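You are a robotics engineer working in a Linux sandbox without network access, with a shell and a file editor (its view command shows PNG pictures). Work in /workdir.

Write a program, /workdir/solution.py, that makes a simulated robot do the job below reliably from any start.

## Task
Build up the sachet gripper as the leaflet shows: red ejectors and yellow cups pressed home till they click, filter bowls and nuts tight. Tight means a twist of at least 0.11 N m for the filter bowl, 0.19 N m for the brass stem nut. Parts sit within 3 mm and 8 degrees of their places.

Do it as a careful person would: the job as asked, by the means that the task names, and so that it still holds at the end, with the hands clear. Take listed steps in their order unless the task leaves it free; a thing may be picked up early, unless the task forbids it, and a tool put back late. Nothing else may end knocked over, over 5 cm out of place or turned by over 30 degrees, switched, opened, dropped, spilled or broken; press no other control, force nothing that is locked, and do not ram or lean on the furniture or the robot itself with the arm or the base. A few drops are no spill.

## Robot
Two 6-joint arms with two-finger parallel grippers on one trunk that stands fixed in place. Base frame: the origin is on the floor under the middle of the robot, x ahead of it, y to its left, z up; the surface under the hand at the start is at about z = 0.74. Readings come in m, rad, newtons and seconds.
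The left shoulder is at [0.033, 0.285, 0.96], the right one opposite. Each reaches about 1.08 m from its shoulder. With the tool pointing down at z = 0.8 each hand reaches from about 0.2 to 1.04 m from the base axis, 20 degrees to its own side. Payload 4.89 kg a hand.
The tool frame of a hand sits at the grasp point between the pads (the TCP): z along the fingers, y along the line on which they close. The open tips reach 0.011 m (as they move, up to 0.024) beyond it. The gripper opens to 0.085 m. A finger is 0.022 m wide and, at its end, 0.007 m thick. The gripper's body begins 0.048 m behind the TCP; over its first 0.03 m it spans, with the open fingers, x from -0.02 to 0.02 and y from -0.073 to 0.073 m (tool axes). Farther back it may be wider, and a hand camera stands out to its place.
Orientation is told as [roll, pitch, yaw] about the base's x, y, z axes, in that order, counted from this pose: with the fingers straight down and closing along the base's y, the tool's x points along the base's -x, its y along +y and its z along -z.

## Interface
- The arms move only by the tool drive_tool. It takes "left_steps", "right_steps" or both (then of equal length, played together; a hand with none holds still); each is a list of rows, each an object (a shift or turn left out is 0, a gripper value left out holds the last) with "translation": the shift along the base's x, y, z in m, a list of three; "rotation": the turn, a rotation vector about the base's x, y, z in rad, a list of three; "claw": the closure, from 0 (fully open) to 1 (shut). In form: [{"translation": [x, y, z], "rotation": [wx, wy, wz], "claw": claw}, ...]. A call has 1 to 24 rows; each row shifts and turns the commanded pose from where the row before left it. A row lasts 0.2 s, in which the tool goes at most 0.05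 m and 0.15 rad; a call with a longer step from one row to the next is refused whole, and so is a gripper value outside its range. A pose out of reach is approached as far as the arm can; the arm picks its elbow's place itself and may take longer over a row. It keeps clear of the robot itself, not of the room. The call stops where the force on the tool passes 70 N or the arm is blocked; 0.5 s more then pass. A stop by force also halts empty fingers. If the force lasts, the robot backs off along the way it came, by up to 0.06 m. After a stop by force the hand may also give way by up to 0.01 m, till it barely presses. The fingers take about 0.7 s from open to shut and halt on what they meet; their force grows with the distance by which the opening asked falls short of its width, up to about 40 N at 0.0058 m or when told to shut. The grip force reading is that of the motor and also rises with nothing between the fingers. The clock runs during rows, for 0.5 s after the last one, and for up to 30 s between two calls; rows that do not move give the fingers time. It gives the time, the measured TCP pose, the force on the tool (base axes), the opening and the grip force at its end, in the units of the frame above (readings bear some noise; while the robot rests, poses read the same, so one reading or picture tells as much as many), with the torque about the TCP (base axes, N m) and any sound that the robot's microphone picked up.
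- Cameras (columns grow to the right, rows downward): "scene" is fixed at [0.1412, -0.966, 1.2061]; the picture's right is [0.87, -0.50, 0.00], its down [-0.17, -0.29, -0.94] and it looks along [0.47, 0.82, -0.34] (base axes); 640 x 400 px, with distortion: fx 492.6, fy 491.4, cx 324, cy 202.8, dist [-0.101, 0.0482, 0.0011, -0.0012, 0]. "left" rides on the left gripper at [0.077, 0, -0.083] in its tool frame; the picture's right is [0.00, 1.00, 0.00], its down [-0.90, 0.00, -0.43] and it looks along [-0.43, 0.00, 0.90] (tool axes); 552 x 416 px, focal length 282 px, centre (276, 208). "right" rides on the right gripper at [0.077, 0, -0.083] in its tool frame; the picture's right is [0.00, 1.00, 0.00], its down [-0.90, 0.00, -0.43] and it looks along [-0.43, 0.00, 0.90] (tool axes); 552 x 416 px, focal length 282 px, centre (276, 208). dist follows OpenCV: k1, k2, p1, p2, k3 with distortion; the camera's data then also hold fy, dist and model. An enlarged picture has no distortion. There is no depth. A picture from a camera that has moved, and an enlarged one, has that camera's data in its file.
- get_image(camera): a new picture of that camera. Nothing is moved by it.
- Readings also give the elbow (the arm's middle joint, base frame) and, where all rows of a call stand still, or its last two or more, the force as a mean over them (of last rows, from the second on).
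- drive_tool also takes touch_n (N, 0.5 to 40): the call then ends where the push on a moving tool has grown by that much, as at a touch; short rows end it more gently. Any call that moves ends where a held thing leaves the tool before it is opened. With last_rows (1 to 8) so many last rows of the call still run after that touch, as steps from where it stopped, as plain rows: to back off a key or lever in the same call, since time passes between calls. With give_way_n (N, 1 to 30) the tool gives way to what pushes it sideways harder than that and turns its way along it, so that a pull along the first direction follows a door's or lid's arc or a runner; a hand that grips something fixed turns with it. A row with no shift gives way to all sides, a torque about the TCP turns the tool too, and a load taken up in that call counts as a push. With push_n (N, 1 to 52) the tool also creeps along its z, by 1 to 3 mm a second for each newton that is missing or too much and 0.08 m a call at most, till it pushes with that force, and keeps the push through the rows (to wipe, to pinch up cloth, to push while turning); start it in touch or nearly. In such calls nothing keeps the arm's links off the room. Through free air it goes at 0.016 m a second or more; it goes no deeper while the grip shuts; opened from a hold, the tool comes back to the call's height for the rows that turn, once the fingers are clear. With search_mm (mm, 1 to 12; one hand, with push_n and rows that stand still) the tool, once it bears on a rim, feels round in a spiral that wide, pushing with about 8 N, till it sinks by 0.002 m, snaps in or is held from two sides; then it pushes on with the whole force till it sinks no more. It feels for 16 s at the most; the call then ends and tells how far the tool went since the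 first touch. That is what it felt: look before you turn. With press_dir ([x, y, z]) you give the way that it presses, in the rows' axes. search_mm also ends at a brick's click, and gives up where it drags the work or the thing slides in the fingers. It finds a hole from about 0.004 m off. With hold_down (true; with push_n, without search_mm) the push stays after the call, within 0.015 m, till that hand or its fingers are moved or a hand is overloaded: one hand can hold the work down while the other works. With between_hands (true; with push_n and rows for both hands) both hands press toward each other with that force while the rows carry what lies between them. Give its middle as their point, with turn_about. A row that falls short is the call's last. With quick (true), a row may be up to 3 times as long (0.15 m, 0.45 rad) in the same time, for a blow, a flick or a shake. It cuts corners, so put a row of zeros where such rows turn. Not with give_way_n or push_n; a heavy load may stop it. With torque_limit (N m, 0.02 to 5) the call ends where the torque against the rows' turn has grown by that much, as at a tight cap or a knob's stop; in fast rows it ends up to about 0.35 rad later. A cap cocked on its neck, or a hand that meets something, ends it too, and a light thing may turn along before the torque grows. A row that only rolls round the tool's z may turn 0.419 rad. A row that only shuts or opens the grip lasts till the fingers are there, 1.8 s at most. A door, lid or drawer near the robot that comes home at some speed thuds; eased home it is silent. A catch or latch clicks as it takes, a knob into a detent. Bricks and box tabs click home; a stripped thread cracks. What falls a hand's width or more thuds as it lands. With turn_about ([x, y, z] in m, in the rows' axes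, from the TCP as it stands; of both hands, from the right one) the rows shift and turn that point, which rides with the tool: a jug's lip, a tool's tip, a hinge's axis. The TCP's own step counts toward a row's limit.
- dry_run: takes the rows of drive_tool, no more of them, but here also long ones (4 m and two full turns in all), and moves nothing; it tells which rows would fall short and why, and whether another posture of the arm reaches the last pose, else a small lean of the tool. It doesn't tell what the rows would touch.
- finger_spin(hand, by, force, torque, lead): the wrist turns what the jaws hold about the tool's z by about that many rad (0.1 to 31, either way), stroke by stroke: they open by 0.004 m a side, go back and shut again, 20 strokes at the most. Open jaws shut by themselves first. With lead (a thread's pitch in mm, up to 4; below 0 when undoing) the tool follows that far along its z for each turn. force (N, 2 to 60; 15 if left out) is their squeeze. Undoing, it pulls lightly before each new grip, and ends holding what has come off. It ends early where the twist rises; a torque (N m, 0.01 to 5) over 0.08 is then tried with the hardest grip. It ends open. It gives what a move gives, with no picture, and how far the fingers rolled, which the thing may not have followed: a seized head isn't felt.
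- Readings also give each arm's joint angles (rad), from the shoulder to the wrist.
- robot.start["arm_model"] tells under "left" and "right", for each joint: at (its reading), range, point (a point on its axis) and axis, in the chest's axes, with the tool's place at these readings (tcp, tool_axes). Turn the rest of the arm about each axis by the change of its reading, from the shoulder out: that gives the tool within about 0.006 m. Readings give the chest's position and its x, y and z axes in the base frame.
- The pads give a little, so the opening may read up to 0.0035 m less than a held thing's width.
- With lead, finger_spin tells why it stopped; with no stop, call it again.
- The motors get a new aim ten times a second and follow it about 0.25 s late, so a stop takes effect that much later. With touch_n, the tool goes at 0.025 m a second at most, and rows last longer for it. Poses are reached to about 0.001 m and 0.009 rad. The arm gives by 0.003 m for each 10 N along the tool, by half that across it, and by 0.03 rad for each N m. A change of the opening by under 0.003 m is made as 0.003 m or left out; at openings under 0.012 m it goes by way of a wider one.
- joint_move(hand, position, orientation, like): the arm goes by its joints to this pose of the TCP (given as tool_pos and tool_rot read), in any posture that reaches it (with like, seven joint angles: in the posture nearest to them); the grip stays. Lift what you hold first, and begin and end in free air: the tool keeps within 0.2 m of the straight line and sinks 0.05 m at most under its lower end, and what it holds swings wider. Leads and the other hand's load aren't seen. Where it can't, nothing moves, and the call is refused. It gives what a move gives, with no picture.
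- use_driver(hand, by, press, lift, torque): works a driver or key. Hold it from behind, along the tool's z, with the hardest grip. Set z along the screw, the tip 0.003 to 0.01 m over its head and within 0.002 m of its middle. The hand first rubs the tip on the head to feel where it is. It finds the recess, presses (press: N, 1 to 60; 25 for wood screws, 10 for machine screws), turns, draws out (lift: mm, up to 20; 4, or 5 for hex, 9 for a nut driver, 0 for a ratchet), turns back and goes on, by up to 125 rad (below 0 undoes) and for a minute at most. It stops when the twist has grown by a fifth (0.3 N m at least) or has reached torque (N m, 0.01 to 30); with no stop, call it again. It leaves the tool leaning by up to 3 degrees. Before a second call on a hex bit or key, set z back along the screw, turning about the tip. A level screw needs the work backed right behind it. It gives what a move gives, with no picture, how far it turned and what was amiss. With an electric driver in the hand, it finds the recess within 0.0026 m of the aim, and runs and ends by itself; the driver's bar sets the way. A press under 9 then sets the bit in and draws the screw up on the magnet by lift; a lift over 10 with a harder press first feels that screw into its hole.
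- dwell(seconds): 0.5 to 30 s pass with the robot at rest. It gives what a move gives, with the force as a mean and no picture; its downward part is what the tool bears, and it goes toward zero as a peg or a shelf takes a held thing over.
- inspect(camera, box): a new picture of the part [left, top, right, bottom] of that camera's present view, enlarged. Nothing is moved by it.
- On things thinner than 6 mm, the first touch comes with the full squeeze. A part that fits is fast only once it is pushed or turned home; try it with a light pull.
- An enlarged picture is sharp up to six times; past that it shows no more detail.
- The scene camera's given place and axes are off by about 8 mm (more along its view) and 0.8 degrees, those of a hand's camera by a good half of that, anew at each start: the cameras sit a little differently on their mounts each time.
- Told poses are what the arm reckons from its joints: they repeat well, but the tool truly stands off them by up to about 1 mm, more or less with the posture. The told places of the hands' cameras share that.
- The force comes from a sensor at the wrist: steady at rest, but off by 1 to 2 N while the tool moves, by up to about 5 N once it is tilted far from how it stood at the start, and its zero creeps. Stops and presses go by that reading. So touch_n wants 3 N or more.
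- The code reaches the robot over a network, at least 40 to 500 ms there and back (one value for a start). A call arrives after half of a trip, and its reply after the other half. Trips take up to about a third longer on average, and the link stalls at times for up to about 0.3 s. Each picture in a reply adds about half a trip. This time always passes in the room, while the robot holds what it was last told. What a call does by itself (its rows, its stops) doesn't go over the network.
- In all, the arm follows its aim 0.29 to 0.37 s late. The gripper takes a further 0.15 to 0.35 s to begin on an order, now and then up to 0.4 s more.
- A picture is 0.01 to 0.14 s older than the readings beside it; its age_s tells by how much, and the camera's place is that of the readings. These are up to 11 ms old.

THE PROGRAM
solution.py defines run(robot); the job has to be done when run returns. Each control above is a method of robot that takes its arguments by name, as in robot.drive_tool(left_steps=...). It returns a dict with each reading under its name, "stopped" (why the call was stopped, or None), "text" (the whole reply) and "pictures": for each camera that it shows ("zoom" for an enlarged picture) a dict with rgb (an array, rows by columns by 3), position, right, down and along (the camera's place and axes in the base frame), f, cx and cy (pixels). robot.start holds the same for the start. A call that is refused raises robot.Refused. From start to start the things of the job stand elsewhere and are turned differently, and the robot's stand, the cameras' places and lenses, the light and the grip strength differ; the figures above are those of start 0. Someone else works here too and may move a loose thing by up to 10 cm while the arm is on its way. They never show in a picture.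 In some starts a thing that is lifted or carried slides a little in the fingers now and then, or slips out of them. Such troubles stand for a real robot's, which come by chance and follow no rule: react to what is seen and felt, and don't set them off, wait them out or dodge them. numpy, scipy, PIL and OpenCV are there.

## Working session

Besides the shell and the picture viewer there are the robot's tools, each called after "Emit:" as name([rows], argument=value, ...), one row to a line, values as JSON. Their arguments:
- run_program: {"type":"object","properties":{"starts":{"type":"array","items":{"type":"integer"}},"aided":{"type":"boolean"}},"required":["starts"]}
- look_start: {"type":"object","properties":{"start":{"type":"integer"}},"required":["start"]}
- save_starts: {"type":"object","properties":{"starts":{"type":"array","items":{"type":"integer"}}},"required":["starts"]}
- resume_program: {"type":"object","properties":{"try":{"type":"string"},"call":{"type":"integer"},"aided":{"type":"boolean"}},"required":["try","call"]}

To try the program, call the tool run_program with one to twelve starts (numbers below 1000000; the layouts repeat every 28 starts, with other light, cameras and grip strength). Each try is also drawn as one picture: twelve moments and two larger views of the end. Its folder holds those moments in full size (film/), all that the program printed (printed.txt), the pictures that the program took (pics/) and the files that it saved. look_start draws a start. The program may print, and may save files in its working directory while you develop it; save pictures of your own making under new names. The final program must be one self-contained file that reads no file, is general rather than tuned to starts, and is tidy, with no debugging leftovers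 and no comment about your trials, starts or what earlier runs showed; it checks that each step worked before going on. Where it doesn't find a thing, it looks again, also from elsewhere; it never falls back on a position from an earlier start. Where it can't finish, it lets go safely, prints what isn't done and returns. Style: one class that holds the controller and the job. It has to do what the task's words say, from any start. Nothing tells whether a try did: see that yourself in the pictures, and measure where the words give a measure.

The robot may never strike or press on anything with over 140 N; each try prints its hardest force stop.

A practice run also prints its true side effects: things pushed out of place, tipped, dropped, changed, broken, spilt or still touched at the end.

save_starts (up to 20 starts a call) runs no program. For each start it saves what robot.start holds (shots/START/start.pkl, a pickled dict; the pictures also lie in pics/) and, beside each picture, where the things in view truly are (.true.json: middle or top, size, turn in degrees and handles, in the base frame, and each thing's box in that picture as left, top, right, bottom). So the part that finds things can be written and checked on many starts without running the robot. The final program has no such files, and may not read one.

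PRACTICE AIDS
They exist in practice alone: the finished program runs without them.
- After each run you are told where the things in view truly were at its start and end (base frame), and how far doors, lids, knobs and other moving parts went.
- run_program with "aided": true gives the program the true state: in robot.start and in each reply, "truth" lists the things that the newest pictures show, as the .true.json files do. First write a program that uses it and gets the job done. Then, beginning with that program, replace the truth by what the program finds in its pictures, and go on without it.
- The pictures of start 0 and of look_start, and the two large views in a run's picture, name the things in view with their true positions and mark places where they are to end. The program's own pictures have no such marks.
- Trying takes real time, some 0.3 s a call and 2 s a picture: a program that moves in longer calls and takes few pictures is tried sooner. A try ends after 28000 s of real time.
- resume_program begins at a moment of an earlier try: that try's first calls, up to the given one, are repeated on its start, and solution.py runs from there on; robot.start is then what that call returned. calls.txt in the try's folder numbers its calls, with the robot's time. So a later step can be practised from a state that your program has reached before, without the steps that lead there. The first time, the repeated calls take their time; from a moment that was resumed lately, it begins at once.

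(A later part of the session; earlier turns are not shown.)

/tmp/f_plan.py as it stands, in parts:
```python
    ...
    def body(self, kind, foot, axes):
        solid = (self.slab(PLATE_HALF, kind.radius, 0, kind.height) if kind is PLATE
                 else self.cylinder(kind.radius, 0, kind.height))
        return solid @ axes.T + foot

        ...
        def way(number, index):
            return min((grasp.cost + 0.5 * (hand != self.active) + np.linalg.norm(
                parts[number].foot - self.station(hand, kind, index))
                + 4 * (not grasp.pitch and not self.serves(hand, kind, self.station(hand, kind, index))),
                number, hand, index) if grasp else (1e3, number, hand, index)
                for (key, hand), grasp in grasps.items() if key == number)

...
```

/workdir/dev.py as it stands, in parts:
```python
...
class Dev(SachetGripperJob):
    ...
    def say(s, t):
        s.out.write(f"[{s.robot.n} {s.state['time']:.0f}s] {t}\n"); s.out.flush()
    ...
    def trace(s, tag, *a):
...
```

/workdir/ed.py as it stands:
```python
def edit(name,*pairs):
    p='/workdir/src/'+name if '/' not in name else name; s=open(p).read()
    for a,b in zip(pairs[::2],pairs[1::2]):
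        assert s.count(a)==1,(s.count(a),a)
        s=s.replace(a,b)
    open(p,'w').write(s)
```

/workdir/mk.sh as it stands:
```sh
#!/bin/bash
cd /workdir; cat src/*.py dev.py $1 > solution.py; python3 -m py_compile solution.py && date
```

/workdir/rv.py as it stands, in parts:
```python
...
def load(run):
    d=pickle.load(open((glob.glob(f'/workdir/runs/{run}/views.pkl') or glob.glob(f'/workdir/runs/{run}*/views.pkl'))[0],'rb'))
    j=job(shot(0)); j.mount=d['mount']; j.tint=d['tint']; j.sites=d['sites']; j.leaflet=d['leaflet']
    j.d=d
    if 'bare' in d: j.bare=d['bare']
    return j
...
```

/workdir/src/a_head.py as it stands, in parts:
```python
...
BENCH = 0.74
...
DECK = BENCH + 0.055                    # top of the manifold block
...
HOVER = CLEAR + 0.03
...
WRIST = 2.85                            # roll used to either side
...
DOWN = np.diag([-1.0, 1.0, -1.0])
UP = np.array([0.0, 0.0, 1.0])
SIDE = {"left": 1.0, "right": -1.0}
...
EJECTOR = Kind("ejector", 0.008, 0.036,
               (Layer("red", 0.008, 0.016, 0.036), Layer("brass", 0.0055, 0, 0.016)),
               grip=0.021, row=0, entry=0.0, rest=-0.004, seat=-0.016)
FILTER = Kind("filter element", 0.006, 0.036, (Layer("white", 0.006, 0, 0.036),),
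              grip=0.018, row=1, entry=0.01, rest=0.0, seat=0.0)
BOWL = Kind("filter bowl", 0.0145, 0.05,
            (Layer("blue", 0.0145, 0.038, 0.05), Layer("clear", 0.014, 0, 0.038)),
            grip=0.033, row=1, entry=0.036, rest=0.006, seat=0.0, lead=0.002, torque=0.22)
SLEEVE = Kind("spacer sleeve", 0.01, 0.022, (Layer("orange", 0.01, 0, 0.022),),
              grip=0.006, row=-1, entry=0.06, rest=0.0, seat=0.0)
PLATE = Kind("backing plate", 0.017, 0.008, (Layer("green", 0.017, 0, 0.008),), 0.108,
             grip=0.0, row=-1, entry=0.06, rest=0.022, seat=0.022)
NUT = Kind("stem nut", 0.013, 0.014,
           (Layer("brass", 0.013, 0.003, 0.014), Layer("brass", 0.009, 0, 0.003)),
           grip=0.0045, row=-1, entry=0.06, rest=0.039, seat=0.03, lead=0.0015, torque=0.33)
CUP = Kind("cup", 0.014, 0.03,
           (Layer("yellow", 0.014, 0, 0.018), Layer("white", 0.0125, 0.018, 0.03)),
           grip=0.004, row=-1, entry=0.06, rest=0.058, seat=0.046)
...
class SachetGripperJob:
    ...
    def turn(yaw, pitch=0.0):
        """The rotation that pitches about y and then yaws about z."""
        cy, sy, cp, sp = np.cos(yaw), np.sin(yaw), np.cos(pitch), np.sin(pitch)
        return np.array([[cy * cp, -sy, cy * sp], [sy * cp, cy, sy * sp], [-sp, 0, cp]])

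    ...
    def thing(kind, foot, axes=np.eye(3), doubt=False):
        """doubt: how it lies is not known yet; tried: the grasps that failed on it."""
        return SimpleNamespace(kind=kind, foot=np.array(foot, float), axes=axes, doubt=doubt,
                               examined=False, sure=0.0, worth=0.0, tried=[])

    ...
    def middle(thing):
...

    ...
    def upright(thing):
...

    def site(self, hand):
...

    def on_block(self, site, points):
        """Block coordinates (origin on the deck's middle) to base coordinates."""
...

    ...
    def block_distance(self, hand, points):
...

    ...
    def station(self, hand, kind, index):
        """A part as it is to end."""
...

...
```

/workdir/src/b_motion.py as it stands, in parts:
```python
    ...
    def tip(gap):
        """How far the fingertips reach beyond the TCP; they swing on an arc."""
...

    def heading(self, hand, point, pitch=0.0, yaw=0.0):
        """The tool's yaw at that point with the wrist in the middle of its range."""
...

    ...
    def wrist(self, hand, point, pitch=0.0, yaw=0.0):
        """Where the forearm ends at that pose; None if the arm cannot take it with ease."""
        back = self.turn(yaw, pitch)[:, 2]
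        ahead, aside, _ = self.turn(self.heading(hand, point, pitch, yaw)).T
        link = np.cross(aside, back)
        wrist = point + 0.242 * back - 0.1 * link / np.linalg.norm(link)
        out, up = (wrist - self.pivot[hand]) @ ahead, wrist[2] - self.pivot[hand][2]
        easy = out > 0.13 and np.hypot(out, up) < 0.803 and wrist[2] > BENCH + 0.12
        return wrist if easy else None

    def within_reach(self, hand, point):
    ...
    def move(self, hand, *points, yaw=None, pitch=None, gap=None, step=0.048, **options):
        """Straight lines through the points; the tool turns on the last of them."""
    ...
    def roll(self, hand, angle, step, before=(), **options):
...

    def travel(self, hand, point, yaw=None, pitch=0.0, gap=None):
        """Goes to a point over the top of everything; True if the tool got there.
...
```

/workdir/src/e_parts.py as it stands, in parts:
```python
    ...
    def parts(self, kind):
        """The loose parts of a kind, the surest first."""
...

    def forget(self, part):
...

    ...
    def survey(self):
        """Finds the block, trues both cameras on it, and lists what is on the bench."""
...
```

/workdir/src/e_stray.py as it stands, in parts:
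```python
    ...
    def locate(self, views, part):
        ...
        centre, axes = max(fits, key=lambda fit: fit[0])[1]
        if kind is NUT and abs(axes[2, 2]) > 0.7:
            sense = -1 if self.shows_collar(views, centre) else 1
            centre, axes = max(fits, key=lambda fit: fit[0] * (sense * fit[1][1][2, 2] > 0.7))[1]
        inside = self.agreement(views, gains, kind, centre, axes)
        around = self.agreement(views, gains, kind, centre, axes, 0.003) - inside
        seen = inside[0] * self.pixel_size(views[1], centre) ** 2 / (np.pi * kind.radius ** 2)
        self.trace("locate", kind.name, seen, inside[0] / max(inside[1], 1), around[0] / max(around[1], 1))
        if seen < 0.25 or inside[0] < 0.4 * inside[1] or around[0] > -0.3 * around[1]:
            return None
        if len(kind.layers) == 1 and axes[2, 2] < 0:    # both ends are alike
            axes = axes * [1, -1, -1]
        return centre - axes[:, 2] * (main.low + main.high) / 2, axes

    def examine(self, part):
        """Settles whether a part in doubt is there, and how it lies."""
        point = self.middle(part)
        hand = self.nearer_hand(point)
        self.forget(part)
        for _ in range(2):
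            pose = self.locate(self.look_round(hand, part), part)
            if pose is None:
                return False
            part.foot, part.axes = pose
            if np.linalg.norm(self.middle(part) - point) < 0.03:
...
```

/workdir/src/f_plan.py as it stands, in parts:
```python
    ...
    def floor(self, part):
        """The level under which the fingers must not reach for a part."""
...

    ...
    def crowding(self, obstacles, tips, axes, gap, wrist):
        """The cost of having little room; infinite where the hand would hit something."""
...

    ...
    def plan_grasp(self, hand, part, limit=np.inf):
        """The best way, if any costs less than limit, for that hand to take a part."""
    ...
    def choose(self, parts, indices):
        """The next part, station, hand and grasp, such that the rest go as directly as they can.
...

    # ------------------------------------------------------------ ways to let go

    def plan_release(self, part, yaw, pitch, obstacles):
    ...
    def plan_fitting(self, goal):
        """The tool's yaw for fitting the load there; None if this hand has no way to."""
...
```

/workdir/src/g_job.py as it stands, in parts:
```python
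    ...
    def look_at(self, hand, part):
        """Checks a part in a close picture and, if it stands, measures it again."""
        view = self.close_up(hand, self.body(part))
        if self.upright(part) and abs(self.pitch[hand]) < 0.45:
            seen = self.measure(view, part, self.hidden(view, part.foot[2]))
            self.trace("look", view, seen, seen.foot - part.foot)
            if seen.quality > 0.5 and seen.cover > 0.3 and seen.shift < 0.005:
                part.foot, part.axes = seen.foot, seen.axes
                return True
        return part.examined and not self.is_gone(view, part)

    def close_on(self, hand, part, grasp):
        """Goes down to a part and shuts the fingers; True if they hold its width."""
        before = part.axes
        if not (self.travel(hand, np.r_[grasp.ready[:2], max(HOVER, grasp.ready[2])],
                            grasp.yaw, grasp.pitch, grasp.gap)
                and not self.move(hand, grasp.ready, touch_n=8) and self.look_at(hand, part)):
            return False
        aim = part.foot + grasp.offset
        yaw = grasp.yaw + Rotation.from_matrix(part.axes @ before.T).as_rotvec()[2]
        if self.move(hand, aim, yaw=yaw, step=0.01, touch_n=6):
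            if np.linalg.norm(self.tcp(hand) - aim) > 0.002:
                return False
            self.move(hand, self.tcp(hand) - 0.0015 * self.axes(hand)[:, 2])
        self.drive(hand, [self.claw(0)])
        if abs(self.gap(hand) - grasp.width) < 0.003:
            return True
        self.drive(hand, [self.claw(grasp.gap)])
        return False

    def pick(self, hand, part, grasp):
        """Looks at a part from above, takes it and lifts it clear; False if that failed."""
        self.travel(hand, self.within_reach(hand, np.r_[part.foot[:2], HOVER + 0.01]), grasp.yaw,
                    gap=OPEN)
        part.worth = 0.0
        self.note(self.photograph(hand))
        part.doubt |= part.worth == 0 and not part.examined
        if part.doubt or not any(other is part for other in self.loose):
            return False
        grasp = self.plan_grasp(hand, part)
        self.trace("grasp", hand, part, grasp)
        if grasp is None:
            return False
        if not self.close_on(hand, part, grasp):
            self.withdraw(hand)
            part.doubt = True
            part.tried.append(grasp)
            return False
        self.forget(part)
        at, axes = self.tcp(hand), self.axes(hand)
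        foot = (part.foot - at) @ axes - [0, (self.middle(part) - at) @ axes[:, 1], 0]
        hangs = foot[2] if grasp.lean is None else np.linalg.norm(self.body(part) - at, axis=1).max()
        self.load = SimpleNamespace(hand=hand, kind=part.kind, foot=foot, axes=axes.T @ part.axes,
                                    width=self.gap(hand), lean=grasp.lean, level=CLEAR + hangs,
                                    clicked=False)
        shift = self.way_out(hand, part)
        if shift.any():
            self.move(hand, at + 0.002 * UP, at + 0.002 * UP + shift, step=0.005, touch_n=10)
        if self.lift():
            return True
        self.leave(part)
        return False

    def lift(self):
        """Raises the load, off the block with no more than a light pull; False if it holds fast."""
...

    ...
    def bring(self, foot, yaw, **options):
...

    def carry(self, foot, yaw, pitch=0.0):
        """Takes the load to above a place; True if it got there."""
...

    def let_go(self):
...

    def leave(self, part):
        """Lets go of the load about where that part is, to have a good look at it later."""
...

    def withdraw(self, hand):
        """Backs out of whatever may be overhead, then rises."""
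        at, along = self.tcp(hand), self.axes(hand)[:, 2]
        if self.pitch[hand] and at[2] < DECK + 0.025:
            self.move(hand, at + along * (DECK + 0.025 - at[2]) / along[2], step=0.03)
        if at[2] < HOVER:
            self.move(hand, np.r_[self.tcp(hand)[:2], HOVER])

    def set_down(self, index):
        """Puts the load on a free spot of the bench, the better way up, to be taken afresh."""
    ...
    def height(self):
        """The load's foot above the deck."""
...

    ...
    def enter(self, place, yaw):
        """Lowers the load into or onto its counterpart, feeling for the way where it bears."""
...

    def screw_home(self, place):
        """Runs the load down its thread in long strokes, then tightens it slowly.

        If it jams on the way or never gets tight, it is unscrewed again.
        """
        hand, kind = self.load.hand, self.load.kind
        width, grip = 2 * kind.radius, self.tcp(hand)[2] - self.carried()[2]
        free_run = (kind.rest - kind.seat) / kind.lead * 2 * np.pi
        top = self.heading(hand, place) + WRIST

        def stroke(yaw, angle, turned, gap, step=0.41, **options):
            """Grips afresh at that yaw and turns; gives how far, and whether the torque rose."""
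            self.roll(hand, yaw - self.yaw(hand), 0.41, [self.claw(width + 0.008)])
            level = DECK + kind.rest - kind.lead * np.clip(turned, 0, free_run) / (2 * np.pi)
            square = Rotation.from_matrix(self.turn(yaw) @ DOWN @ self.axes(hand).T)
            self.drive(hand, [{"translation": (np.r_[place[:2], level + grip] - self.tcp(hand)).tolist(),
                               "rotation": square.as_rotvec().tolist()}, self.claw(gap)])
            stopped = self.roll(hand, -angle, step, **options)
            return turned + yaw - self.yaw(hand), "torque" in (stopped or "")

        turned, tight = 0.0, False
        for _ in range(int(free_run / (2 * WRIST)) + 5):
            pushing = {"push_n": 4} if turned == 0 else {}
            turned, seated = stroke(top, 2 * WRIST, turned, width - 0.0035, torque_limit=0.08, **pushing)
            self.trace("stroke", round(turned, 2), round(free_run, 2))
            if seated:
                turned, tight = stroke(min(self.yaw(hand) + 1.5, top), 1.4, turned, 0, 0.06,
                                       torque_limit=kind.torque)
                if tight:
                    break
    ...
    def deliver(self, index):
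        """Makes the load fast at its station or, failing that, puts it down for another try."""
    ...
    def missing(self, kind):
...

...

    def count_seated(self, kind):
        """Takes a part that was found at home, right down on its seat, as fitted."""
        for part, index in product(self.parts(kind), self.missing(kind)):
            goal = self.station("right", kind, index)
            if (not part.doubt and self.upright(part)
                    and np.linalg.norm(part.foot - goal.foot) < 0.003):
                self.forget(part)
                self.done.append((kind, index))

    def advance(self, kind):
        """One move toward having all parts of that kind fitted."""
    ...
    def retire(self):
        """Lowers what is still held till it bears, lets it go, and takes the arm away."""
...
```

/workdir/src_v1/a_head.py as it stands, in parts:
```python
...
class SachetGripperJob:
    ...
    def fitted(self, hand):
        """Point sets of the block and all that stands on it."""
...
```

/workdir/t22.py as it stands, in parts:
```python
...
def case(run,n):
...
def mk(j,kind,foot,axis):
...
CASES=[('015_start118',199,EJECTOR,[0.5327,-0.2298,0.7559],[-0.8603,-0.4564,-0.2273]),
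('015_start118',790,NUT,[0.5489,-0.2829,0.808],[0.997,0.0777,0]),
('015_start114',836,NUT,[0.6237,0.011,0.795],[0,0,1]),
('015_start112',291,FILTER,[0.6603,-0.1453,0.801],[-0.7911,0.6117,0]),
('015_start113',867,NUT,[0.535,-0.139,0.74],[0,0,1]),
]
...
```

```bash
cd /workdir; cp -r src src_v2; cat ed.py; python3 - <<'E'
from ed import edit
edit('src/b_motion.py',
'''        easy = out > 0.13 and np.hypot(out, up) < 0.803 and wrist[2] > BENCH + 0.12
        return wrist if easy else None
''',
'''        free = wrist[2] > BENCH + 0.12 and (pitch == 0 or wrist[0] > 0.24)    # of bench and trunk
        return wrist if free and out > 0.13 and np.hypot(out, up) < 0.803 else None
''')
edit('src/e_stray.py',
'''        if seen < 0.25 or inside[0] < 0.4 * inside[1] or around[0] > -0.3 * around[1]:
            return None
        if len(kind.layers) == 1 and axes[2, 2] < 0:    # both ends are alike
            axes = axes * [1, -1, -1]
        return centre - axes[:, 2] * (main.low + main.high) / 2, axes
''',
'''        if len(kind.layers) == 1 and axes[2, 2] < 0:    # both ends are alike
            axes = axes * [1, -1, -1]
        foot = centre - axes[:, 2] * (main.low + main.high) / 2
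        if (seen < 0.25 or inside[0] < 0.4 * inside[1] or around[0] > -0.3 * around[1]
                or self.is_glare(views[0].hand, self.thing(kind, foot, axes))):
            return None
        return foot, axes

    def is_glare(self, hand, part):
        """Glare on the deck looks like a filter element that is partly sunk into the block."""
        points = self.body(part)
        return part.kind is FILTER and np.any((self.block_distance(hand, points) == 0)
                                              & (np.abs(points[:, 2] - DECK + 0.011) < 0.008))
''')
edit('src/f_plan.py',
'''    # ------------------------------------------------------------ ways to let go
''',
'''    def plan_drag(self, hand, part):
        """The ways for shut fingertips on top of a part to draw it into the open.

        Gives their cost, the hand, its TCP and yaw, and the shift.
        """
        obstacles, shell, main = self.obstacles(hand, part), self.shell(part), part.kind.layers[0]
        others = KDTree(np.vstack([obstacles[0], np.zeros(3)]))
        top = part.foot + part.axes[:, 2] * (main.low + main.high) / 2
        top[2] = shell[:, 2].max()
        on_deck = self.floor(part) > DECK - 0.005
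        angles = self.site(hand)[2] + np.arange(12) * np.pi / 6
        for length, angle in product((0.02, 0.035), angles):
            shift = length * self.turn(angle)[:, 0]
            room = [others.query(shell + share * shift)[0].min() for share in (0.3, 0.6, 1)]
            if min(room) < 0.003 or on_deck and self.block_distance(hand, top + 1.3 * shift) > 0:
                continue
            for yaw, offset in product(angles, (0, 0.008, -0.008)):
                axes = self.turn(yaw) @ DOWN
                tips = top + offset * axes[:, 0]
                tcp = tips + self.tip(0) * UP
                posture = self.posture(hand, (tcp, tcp + shift), 0.0, yaw)
                if posture is not None:
                    cost = sum(self.crowding(obstacles, tips + share * shift, axes, 0, posture[1])
                               for share in (0, 0.5, 1)) / 3
                    yield (cost + 100 * abs(offset) - 300 * min(room[-1], 0.025), hand, tcp,
                           posture[0], shift)

    # ------------------------------------------------------------ ways to let go
''')
edit('src/g_job.py',
'''        if self.move(hand, aim, yaw=yaw, step=0.01, touch_n=6):
            if np.linalg.norm(self.tcp(hand) - aim) > 0.002:
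                return False
            self.move(hand, self.tcp(hand) - 0.0015 * self.axes(hand)[:, 2])
''',
'''        touched = self.move(hand, aim, yaw=yaw, step=0.01, touch_n=6)
        if np.linalg.norm(self.tcp(hand) - aim) > (0.002 if touched else 0.004):
            return False
        if touched:
            self.move(hand, self.tcp(hand) - 0.0015 * self.axes(hand)[:, 2])
''',
'''        """Looks at a part from above, takes it and lifts it clear; False if that failed."""
''',
'''        """Looks at a part from above and takes it in the fingers; False if that failed."""
''',
'''        if self.lift():
            return True
        self.leave(part)
        return False
''',
'''        return True

    def drag(self, part):
        """Draws a part that leaves no room for the fingers away from what hems it in."""
        cost, hand, tcp, yaw, shift = min(
            (way for hand in SIDE for way in self.plan_drag(hand, part)),
            key=lambda way: way[0], default=(np.inf,) * 5)
        self.trace("drag", cost, hand, tcp, yaw, shift)
        if cost < np.inf and self.travel(hand, np.r_[tcp[:2], HOVER], yaw, gap=0):
            if not self.move(hand, tcp + 0.008 * UP, touch_n=6):
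                self.move(hand, tcp - 0.006 * UP, step=0.002, touch_n=4)
                self.move(hand, self.tcp(hand) + shift, step=0.003, push_n=4, touch_n=15)
            self.withdraw(hand)
''',
'''        """Backs out of whatever may be overhead, then rises."""
        at, along = self.tcp(hand), self.axes(hand)[:, 2]
        if self.pitch[hand] and at[2] < DECK + 0.025:
''',
'''        """Backs out from under whatever of the block may be overhead, then rises."""
        at, along = self.tcp(hand), self.axes(hand)[:, 2]
        if self.pitch[hand] and at[2] < DECK + 0.025 and self.block_distance(hand, at) < 0.05:
''',
'''    def screw_home(self, place):
        """Runs the load down its thread in long strokes, then tightens it slowly.

        If it jams on the way or never gets tight, it is unscrewed again.
        """
''',
'''    def screw_home(self, place, begun=0.0):
        """Runs the load down its thread in long strokes, then tightens it slowly.

        begun is how far it is down already.  If it jams on the way or never gets tight,
        it is unscrewed again.
        """
''',
'''        turned, tight = 0.0, False
''',
'''        turned, tight = max(begun, 0) / kind.lead * 2 * np.pi, False
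''',
'''    def count_seated(self, kind):
        """Takes a part that was found at home, right down on its seat, as fitted."""
        for part, index in product(self.parts(kind), self.missing(kind)):
            goal = self.station("right", kind, index)
            if (not part.doubt and self.upright(part)
                    and np.linalg.norm(part.foot - goal.foot) < 0.003):
                self.forget(part)
                self.done.append((kind, index))
''',
'''    def landed(self, part):
        """The open station at which a loose part stands, or None."""
        for index in self.missing(part.kind) if self.upright(part) and not part.doubt else ():
            if np.linalg.norm((self.station("right", part.kind, index).foot - part.foot)[:2]) < 0.003:
                return index
        return None

    def count_seated(self, kind):
        """Takes a part with no thread that was found right down on its seat as fitted."""
        for part in () if kind.lead else self.parts(kind):
            index = self.landed(part)
            if index is not None and part.foot[2] < DECK + kind.seat + 0.003:
                self.forget(part)
                self.done.append((kind, index))

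    def finish_stuck(self, part):
        """A load that will not lift is screwed home if it has caught on its thread."""
        kind, index = part.kind, self.landed(part)
        if kind.lead and index is not None and self.screw_home(
                self.station(self.load.hand, kind, index).foot, kind.rest - self.height()):
            self.let_go()
            self.done.append((kind, index))
        else:
            self.leave(part)
''',
'''                if grasp is None:
                    part.doubt = True
                elif self.pick(hand, part, grasp):
                    self.deliver(index)
''',
'''                if grasp is None:
                    if part.examined:
                        self.drag(part)
                    part.doubt = True
                elif self.pick(hand, part, grasp):
                    if self.lift():
                        self.deliver(index)
                    else:
                        self.finish_stuck(part)
''')
E
cat > t23.py <<'E'
from t22 import *
for run,n,kind,foot,axis in CASES:
    j,i=case(run,n); p=mk(j,kind,foot,axis); t=time.time()
    W=sorted((w for h in SIDE for w in j.plan_drag(h,p)),key=lambda w:w[0])
    print(run,kind.name,len(W),W[:1],round(time.time()-t,1))
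    if W and W[0][0]<np.inf:
        p.foot+=W[0][4]; print('   then',[ (round(g.cost,1),g.pitch) if g else None for g in (j.plan_grasp(h,p) for h in SIDE)])
E
python3 t23.py
```

```text
def edit(name,*pairs):
    p='/workdir/src/'+name if '/' not in name else name; s=open(p).read()
    for a,b in zip(pairs[::2],pairs[1::2]):
        assert s.count(a)==1,(s.count(a),a)
        s=s.replace(a,b)
    open(p,'w').write(s)
015_start118 ejector 504 [(np.float64(inf), 'left', array([ 0.5103, -0.2417,  0.7879]), np.float64(-0.0035375344045172064), array([-0.0173,  0.0101, -0.    ]))] 1.1
015_start118 stem nut 0 [] 0.0
015_start114 stem nut 792 [(np.float64(-5.522475787069208), 'left', array([0.6237, 0.011 , 0.8332]), np.float64(-0.0011345492818728986), array([ 0.01  , -0.0173, -0.    ]))] 1.7
   then [(np.float64(8.3), 0.0), (np.float64(8.2), 0.0)]
015_start112 filter element 441 [(np.float64(-5.424847116642708), 'left', array([ 0.6461, -0.1343,  0.8312]), np.float64(2.094465862078085), array([ 0.0175,  0.0303, -0.    ]))] 0.6
   then [(np.float64(10.3), 0.0), (np.float64(10.3), 0.0)]
015_start113 stem nut 896 [(np.float64(inf), 'left', array([ 0.535 , -0.139 ,  0.7782]), np.float64(-0.005219732620447504), array([ 0.02  , -0.0001, -0.    ]))] 2.7
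```

```bash
cd /workdir; python3 - <<'E'
from ed import edit
edit('src/f_plan.py',
'''        obstacles, shell, main = self.obstacles(hand, part), self.shell(part), part.kind.layers[0]
        others = KDTree(np.vstack([obstacles[0], np.zeros(3)]))
        top = part.foot + part.axes[:, 2] * (main.low + main.high) / 2
        top[2] = shell[:, 2].max()
''',
'''        kind, obstacles = part.kind, self.obstacles(hand, part)

        def room(shift):
            x, y, z = np.abs((obstacles[0] - self.middle(part) - shift) @ part.axes).T
            aside = np.hypot(np.maximum(x - kind.length, 0), y) - kind.radius
            return np.maximum(aside, z - kind.height / 2).min(initial=0.025)

        top = part.foot + part.axes[:, 2] * (kind.layers[0].low + kind.layers[0].high) / 2
        top[2] = self.body(part)[:, 2].max()
''',
'''            room = [others.query(shell + share * shift)[0].min() for share in (0.3, 0.6, 1)]
            if min(room) < 0.003 or on_deck and self.block_distance(hand, top + 1.3 * shift) > 0:
                continue
''',
'''            rooms = [room(share * shift) for share in np.linspace(0, 1, 5)]
            if (min(rooms) < min(rooms[0], 0.003) - 0.001
                    or on_deck and self.block_distance(hand, top + 1.3 * shift) > 0):
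                continue
''',
'''                    yield (cost + 100 * abs(offset) - 300 * min(room[-1], 0.025), hand, tcp,
                           posture[0], shift)
''',
'''                    yield cost + 100 * abs(offset) - 300 * rooms[-1], hand, tcp, posture[0], shift
''')
E
python3 t23.py; cat x_drop.py | head -50
```

```text
015_start118 ejector 567 [(np.float64(inf), 'left', array([ 0.5103, -0.2417,  0.7879]), np.float64(-0.0035375344045172064), array([-0.0099,  0.0174, -0.    ]))] 1.2
015_start118 stem nut 0 [] 0.0
015_start114 stem nut 792 [(np.float64(-5.019215533666431), 'left', array([0.6237, 0.011 , 0.8332]), np.float64(-0.0011345492818728986), array([ 0.01  , -0.0173, -0.    ]))] 1.6
   then [(np.float64(8.3), 0.0), (np.float64(8.2), 0.0)]
015_start112 filter element 504 [(np.float64(-4.731213496115194), 'right', array([ 0.6461, -0.1343,  0.8312]), np.float64(2.0943176417683085), array([ 0.0175,  0.0303, -0.    ]))] 0.6
   then [(np.float64(10.3), 0.0), (np.float64(10.3), 0.0)]
015_start113 stem nut 896 [(np.float64(inf), 'left', array([ 0.535 , -0.139 ,  0.7782]), np.float64(-0.005219732620447504), array([ 0.02  , -0.0001, -0.    ]))] 3.0
NM={'ejector cartridge':EJECTOR,'filter element':FILTER,'filter bowl':BOWL,'spacer sleeve':SLEEVE,'backing plate':PLATE,'brass stem nut':NUT,'bellows cup':CUP}
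def things(r):
    t=r.get('truth') or []
    if isinstance(t,dict): t=t.get('things',t)
    return [x for x in t if x['name'] in NM]
def TEST(j):
    j.survey(); j.clutter=j.clutter[:0]
    rng=np.random.default_rng(int(abs(j.robot.start['left_tool_pos'][0])*1e6))
    raw=j.robot.r; rec=[]
    for kind in (EJECTOR,FILTER,BOWL,SLEEVE,NUT,CUP,PLATE):
        r=raw.get_image(camera='scene'); before=things(r)
        ps=[p for p in j.loose if p.kind is kind and any(NM[t['name']] is kind and np.linalg.norm(p.foot[:2]-t['centre'][:2])<0.008 for t in before)]
        if not ps: continue
        part=ps[rng.integers(len(ps))]; hand='left' if part.foot[1]>-0.05 else 'right'
        if not j.pick(hand,part): continue
        a=j.tcp(hand); b=j.station(hand,kind,0 if kind is PLATE else rng.integers(-1,2)); b[2]=a[2]
        n=int(np.ceil(np.linalg.norm(b-a)/0.048)); rows=[{'translation':((b-a)/n).tolist()} for _ in range(n)]+[{} for _ in range(5)]
        k=int(rng.integers(0,n+1)) if rng.random()<0.6 else max(n-int(rng.integers(2,5)),0)
        rows[k]=dict(rows[k],**j.claw(2*kind.radius+0.012))
        j.drive(hand,rows); j.load=None; raw.dwell(seconds=2)
        first=len(j.saved); seen=[]
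        for p in (a,b):
            j.travel(hand,j.within_reach(hand,np.r_[p[:2],1.0]),gap=OPEN)
            r=raw.get_image(camera=hand); j.view(hand,r['pictures'][hand]); seen+=things(r)
        seen+=things(raw.get_image(camera='scene'))
        new=[t for t in seen if NM[t['name']] is kind and not any(NM[o['name']] is kind and np.linalg.norm(np.array(o['centre'])-t['centre'])<0.001 for o in before)
             and not any(p.kind is kind and np.linalg.norm(p.foot[:2]-t['centre'][:2])<0.006 for p in j.loose)]
        j.say(f"DROP {kind.name} from {a[:2]} to {b[:2]} row {k}/{n} -> {[np.round(t['centre'],4) for t in new[:1]]}")
        if not new or new[0]['centre'][2]<0.7: continue
        c=np.array(new[0]['centre']); over=j.within_reach(hand,np.r_[c[:2],HOVER+0.02])
        for roll in (-2.0,0.0,2.0):
            j.travel(hand,over,j.heading(hand,over)+roll,gap=OPEN)
            j.close_up(hand,j.cylinder(0.13 if kind is PLATE else 0.05,-0.02,0.04)+c)
        rec.append(dict(kind=STEPS.index(kind),first=first,truth=new[0],hand=hand,all=seen,loose=[(STEPS.index(p.kind),p.foot,p.axes) for p in j.loose]))
    pickle.dump(rec,open('drops.pkl','wb'))
```

```bash
cd /workdir; python3 - <<'E'
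from ed import edit
edit('src/f_plan.py',
'''            rooms = [room(share * shift) for share in np.linspace(0, 1, 5)]
            if (min(rooms) < min(rooms[0], 0.003) - 0.001
                    or on_deck and self.block_distance(hand, top + 1.3 * shift) > 0):
                continue
''',
'''            rooms = [room(share * shift) for share in (0.25, 0.5, 0.75, 1)]
            if min(rooms) < -0.004 or on_deck and self.block_distance(hand, top + 1.3 * shift) > 0:
                continue
            gain = 300 * rooms[-1] + 1500 * min(*rooms, 0.002)
''',
'''cost + 100 * abs(offset) - 300 * rooms[-1], hand''','''cost + 100 * abs(offset) - gain, hand''')
E
python3 t23.py
cat > x_drag.py <<'E'
NM={'ejector cartridge':EJECTOR,'filter element':FILTER,'filter bowl':BOWL,'spacer sleeve':SLEEVE,'backing plate':PLATE,'brass stem nut':NUT,'bellows cup':CUP}
def tell(j,tag,kind,hand):
    t=j.robot.r.get_image(camera=hand).get('truth') or []
    if isinstance(t,dict): t=t.get('things',t)
    j.say(f"{tag} {kind.name}: "+' '.join(f"{np.round(x['centre'],4)}/{x.get('tilt')}" for x in t if NM.get(x['name']) is kind and x['centre'][2]>0.79))
def take(j,kind):
    for _ in range(4):
        part,index,hand,grasp=j.choose([p for p in j.parts(kind) if not p.doubt][:3],[-1,0,1])
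        if j.pick(hand,part,grasp) and j.lift():
            if grasp.lean is None: return hand,index
            j.set_down(index)
def TEST(j):
    j.survey()
    for kind,place,pitch in ((NUT,(-0.02,0.0),0),(FILTER,(0.02,0.045),0.5),(SLEEVE,(-0.02,-0.045),0.0),(EJECTOR,(0.0,0.045),0.5)):
      try:
        hand,_=take(j,kind)
        spot=j.on_block(j.site(hand),[*place,0]); yaw=j.site(hand)[2]+(np.pi/2 if pitch==0 else 0)
        j.carry(spot,yaw,pitch); j.bring(spot+(0.002+0.008*pitch)*UP,yaw,touch_n=5); j.let_go()
        part=j.thing(kind,spot,doubt=True); part.sure=1
        if not j.examine(part): continue
        tell(j,'BEFORE',kind,hand); j.drag(part); part.doubt=True; tell(j,'AFTER',kind,j.active)
        j.examine(part)
        _,index,hand,grasp=j.choose([part],[0])
        if grasp and j.pick(hand,part,grasp) and j.lift(): j.set_down(0)
      except j.Dropped: j.let_go()
    # a bowl left part of the way down its thread
    for turn in (3.0,None):
        hand,index=take(j,BOWL); index=j.missing(BOWL)[0] if index not in j.missing(BOWL) else index
        goal=j.station(hand,BOWL,index); yaw=j.plan_fitting(goal); j.carry(goal.foot,yaw); j.enter(goal.foot,yaw)
        if turn: j.roll(hand,-min(turn,j.yaw(hand)-j.heading(hand,goal.foot)+WRIST),0.3,push_n=4)
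        else: j.screw_home(goal.foot)
        j.leave(goal); n=len(j.done); keep=j.loose; j.loose=[p for p in keep if p.kind is not BOWL or p is goal]
        for _ in range(5):
            if len(j.done)==n: j.advance(BOWL)
        j.loose+=[p for p in keep if p.kind is BOWL and p is not goal]
        tell(j,f'BOWL {len(j.done)-n}',BOWL,hand)
    j.retire()
E
./mk.sh x_drag.py
```

```text
015_start118 ejector 1008 [(np.float64(inf), 'left', array([ 0.5103, -0.2417,  0.7879]), np.float64(-0.0035375344045172064), array([ 0.0101,  0.0173, -0.    ]))] 2.2
015_start118 stem nut 504 [(np.float64(-1.9482175893868616), 'left', array([ 0.5654, -0.2823,  0.8452]), np.float64(-0.0035375344045170953), array([ 0.0176,  0.0302, -0.    ]))] 0.6
   then [None, None]
015_start114 stem nut 1056 [(np.float64(-8.01921553366643), 'left', array([0.6237, 0.011 , 0.8332]), np.float64(-0.0011345492818728986), array([ 0.01  , -0.0173, -0.    ]))] 2.1
   then [(np.float64(8.3), 0.0), (np.float64(8.2), 0.0)]
015_start112 filter element 1134 [(np.float64(-7.731213496115194), 'right', array([ 0.6461, -0.1343,  0.8312]), np.float64(2.0943176417683085), array([ 0.0175,  0.0303, -0.    ]))] 1.5
   then [(np.float64(10.3), 0.0), (np.float64(10.3), 0.0)]
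015_start113 stem nut 896 [(np.float64(inf), 'left', array([ 0.535 , -0.139 ,  0.7782]), np.float64(-0.005219732620447504), array([ 0.02  , -0.0001, -0.    ]))] 2.8
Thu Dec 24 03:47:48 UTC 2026
```

Emit:
run_program(starts=[140,141,143,144], aided=true)

```text
start 140: the program ran to its end; ended at 851 s after 368 calls; force stops 0; side effects: none; picture: runs/016_start140/film.png
truly, at the start (base frame, m): filter element middle [0.716, 0.156, 0.758], turned -35.0 degrees; spacer sleeve middle [0.477, 0.112, 0.751], turned -51.0 degrees; filter element middle [0.723, 0.043, 0.758], turned 69.0 degrees; spacer sleeve middle [0.529, 0.108, 0.751], turned -44.0 degrees; filter element middle [0.746, 0.083, 0.758], turned 13.0 degrees; spacer sleeve middle [0.812, -0.148, 0.751], turned -143.0 degrees; backing plate middle [0.58, -0.355, 0.756], turned -100.0 degrees; ejector cartridge middle [0.691, 0.222, 0.758], turned 68.0 degrees; filter bowl middle [0.765, -0.031, 0.765], turned -16.0 degrees; brass stem nut middle [0.728, -0.272, 0.747], turned 123.0 degrees; bellows cup middle [0.685, -0.551, 0.755], turned 22.0 degrees; ejector cartridge middle [0.529, -0.208, 0.758], turned -106.0 degrees; filter bowl middle [0.465, -0.112, 0.765], turned 67.0 degrees; brass stem nut middle [0.475, -0.202, 0.747], turned 19.0 degrees; bellows cup middle [0.846, -0.501, 0.755], turned 0.0 degrees; ejector cartridge middle [0.574, 0.056, 0.758], turned -159.0 degrees
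truly, at the end (base frame, m): filter element middle [0.716, 0.156, 0.758], turned -35.0 degrees; spacer sleeve middle [0.477, 0.112, 0.751], turned -51.0 degrees; filter element middle [0.408, 0.036, 0.758], turned 112.0 degrees; spacer sleeve middle [0.484, -0.301, 0.751], turned 53.0 degrees; filter element middle [0.746, 0.083, 0.758], turned 13.0 degrees; backing plate middle [0.58, -0.355, 0.756], turned -100.0 degrees; ejector cartridge middle [0.691, 0.222, 0.758], turned 68.0 degrees; filter bowl middle [0.67, -0.065, 0.82], turned -37.0 degrees; bellows cup middle [0.685, -0.551, 0.755], turned 22.0 degrees; ejector cartridge middle [0.529, -0.208, 0.758], turned -106.0 degrees; filter bowl middle [0.67, -0.15, 0.82], turned 63.0 degrees; brass stem nut middle [0.475, -0.202, 0.747], turned 19.0 degrees; bellows cup middle [0.846, -0.501, 0.755], turned 0.0 degrees; ejector cartridge middle [0.532, 0.059, 0.748], turned 112.0 degrees; filter bowl middle [0.727, -0.161, 0.765], turned 68.0 degrees; brass stem nut middle [0.484, -0.012, 0.747], turned 92.0 degrees
done 2

start 141: the program ran to its end; ended at 780 s after 359 calls; force stops 0; side effects: none; picture: runs/016_start141/film.png
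truly, at the start (base frame, m): filter element middle [0.695, 0.238, 0.758], turned 68.0 degrees; spacer sleeve middle [0.292, 0.045, 0.751], turned -30.0 degrees; filter element middle [0.723, -0.07, 0.758], turned -7.0 degrees; spacer sleeve middle [0.422, -0.075, 0.751], turned -166.0 degrees; filter element middle [0.66, 0.314, 0.758], turned 133.0 degrees; spacer sleeve middle [0.549, 0.07, 0.751], turned 14.0 degrees; backing plate middle [0.436, -0.292, 0.756], turned -72.0 degrees; ejector cartridge middle [0.654, 0.101, 0.758], turned -64.0 degrees; filter bowl middle [0.444, 0.083, 0.765], turned -124.0 degrees; brass stem nut middle [0.692, -0.143, 0.747], turned -115.0 degrees; bellows cup middle [0.536, -0.468, 0.755], turned -105.0 degrees; ejector cartridge middle [0.279, 0.188, 0.758], turned 67.0 degrees; filter bowl middle [0.629, 0.153, 0.765], turned 17.0 degrees; brass stem nut middle [0.6, -0.254, 0.747], turned -75.0 degrees; bellows cup middle [0.635, 0.01, 0.755], turned 6.0 degrees; ejector cartridge middle [0.666, -0.098, 0.758], turned -164.0 degrees
truly, at the end (base frame, m): filter element middle [0.695, 0.238, 0.758], turned 68.0 degrees; spacer sleeve middle [0.292, 0.045, 0.751], turned -30.0 degrees; filter element middle [0.562, 0.014, 0.801], turned -91.0 degrees; filter element middle [0.66, 0.314, 0.758], turned 133.0 degrees; spacer sleeve middle [0.549, 0.07, 0.751], turned 14.0 degrees; backing plate middle [0.436, -0.292, 0.756], turned -72.0 degrees; ejector cartridge middle [0.654, 0.101, 0.758], turned -64.0 degrees; filter bowl middle [0.57, -0.135, 0.82], turned -118.0 degrees; brass stem nut middle [0.692, -0.143, 0.747], turned -115.0 degrees; bellows cup middle [0.536, -0.468, 0.755], turned -105.0 degrees; ejector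 cartridge middle [0.279, 0.188, 0.758], turned 67.0 degrees; filter bowl middle [0.57, 0.035, 0.82], turned 13.0 degrees; brass stem nut middle [0.34, -0.132, 0.747], turned 36.0 degrees; bellows cup middle [0.635, 0.01, 0.755], turned 6.0 degrees; ejector cartridge middle [0.412, 0.18, 0.748], turned 112.0 degrees; filter bowl middle [0.355, -0.042, 0.765], turned 163.0 degrees
done 2

start 143: the program ran to its end; ended at 771 s after 367 calls; force stops 0; side effects: none; picture: runs/016_start143/film.png
truly, at the start (base frame, m): filter element middle [0.628, 0.32, 0.758], turned -40.0 degrees; spacer sleeve middle [0.719, 0.131, 0.751], turned -178.0 degrees; filter element middle [0.338, 0.296, 0.758], turned 0.0 degrees; spacer sleeve middle [0.439, -0.06, 0.751], turned 58.0 degrees; filter element middle [0.718, -0.075, 0.758], turned 61.0 degrees; spacer sleeve middle [0.359, -0.086, 0.751], turned -33.0 degrees; backing plate middle [0.465, -0.329, 0.756], turned -91.0 degrees; ejector cartridge middle [0.683, 0.125, 0.758], turned 18.0 degrees; filter bowl middle [0.303, 0.07, 0.765], turned -137.0 degrees; brass stem nut middle [0.247, -0.145, 0.747], turned -142.0 degrees; bellows cup middle [0.407, -0.144, 0.755], turned 40.0 degrees; ejector cartridge middle [0.607, 0.029, 0.758], turned -142.0 degrees; filter bowl middle [0.636, -0.057, 0.765], turned -86.0 degrees; brass stem nut middle [0.702, -0.385, 0.747], turned -96.0 degrees; bellows cup middle [0.573, -0.352, 0.755], turned 28.0 degrees; ejector cartridge middle [0.341, 0.005, 0.758], turned 6.0 degrees
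truly, at the end (base frame, m): filter element middle [0.46, 0.156, 0.758], turned 15.0 degrees; spacer sleeve middle [0.719, 0.131, 0.751], turned -178.0 degrees; filter element middle [0.338, 0.296, 0.758], turned 0.0 degrees; spacer sleeve middle [0.439, -0.06, 0.751], turned 58.0 degrees; filter element middle [0.718, -0.075, 0.758], turned 61.0 degrees; spacer sleeve middle [0.34, -0.084, 0.751], turned 53.0 degrees; backing plate middle [0.465, -0.329, 0.756], turned -91.0 degrees; filter bowl middle [0.303, 0.07, 0.765], turned -137.0 degrees; brass stem nut middle [0.247, -0.145, 0.747], turned -142.0 degrees; bellows cup middle [0.407, -0.144, 0.755], turned 40.0 degrees; ejector cartridge middle [0.607, 0.029, 0.758], turned -142.0 degrees; filter bowl middle [0.57, -0.135, 0.82], turned -111.0 degrees; brass stem nut middle [0.702, -0.385, 0.747], turned -96.0 degrees; bellows cup middle [0.573, -0.352, 0.755], turned 28.0 degrees; ejector cartridge middle [0.341, 0.005, 0.758], turned 6.0 degrees; filter bowl middle [0.57, 0.035, 0.82], turned 168.0 degrees
done 2

start 144: the program ran to its end; ended at 778 s after 357 calls; force stops 0; side effects: none; picture: runs/016_start144/film.png
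truly, at the start (base frame, m): filter element middle [0.788, -0.135, 0.758], turned -97.0 degrees; spacer sleeve middle [0.744, 0.139, 0.751], turned 1.0 degrees; filter element middle [0.46, -0.022, 0.758], turned -67.0 degrees; spacer sleeve middle [0.442, 0.203, 0.751], turned 1.0 degrees; filter element middle [0.377, -0.013, 0.758], turned -57.0 degrees; spacer sleeve middle [0.552, 0.322, 0.751], turned 89.0 degrees; backing plate middle [0.556, -0.35, 0.756], turned -90.0 degrees; ejector cartridge middle [0.525, -0.009, 0.758], turned 67.0 degrees; filter bowl middle [0.711, -0.026, 0.765], turned -60.0 degrees; brass stem nut middle [0.492, -0.354, 0.747], turned -104.0 degrees; bellows cup middle [0.452, -0.149, 0.755], turned 86.0 degrees; ejector cartridge middle [0.539, -0.13, 0.758], turned 37.0 degrees; filter bowl middle [0.479, -0.074, 0.765], turned 81.0 degrees; brass stem nut middle [0.664, -0.29, 0.747], turned -27.0 degrees; bellows cup middle [0.737, -0.361, 0.755], turned -56.0 degrees; ejector cartridge middle [0.696, 0.361, 0.758], turned -126.0 degrees
truly, at the end (base frame, m): filter element middle [0.656, -0.088, 0.801], turned 107.0 degrees; spacer sleeve middle [0.744, 0.139, 0.751], turned 1.0 degrees; filter element middle [0.46, -0.022, 0.758], turned -67.0 degrees; spacer sleeve middle [0.459, -0.252, 0.751], turned 90.0 degrees; filter element middle [0.377, -0.013, 0.758], turned -57.0 degrees; spacer sleeve middle [0.552, 0.322, 0.751], turned 89.0 degrees; backing plate middle [0.556, -0.35, 0.756], turned -90.0 degrees; ejector cartridge middle [0.508, 0.084, 0.758], turned 179.0 degrees; filter bowl middle [0.711, -0.026, 0.765], turned -60.0 degrees; bellows cup middle [0.452, -0.149, 0.755], turned 86.0 degrees; ejector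 cartridge middle [0.539, -0.13, 0.758], turned 37.0 degrees; filter bowl middle [0.67, -0.185, 0.82], turned 79.0 degrees; brass stem nut middle [0.664, -0.29, 0.747], turned -27.0 degrees; bellows cup middle [0.737, -0.361, 0.755], turned -56.0 degrees; ejector cartridge middle [0.696, 0.361, 0.758], turned -126.0 degrees; filter bowl middle [0.67, -0.015, 0.82], turned 170.0 degrees
done 2
```

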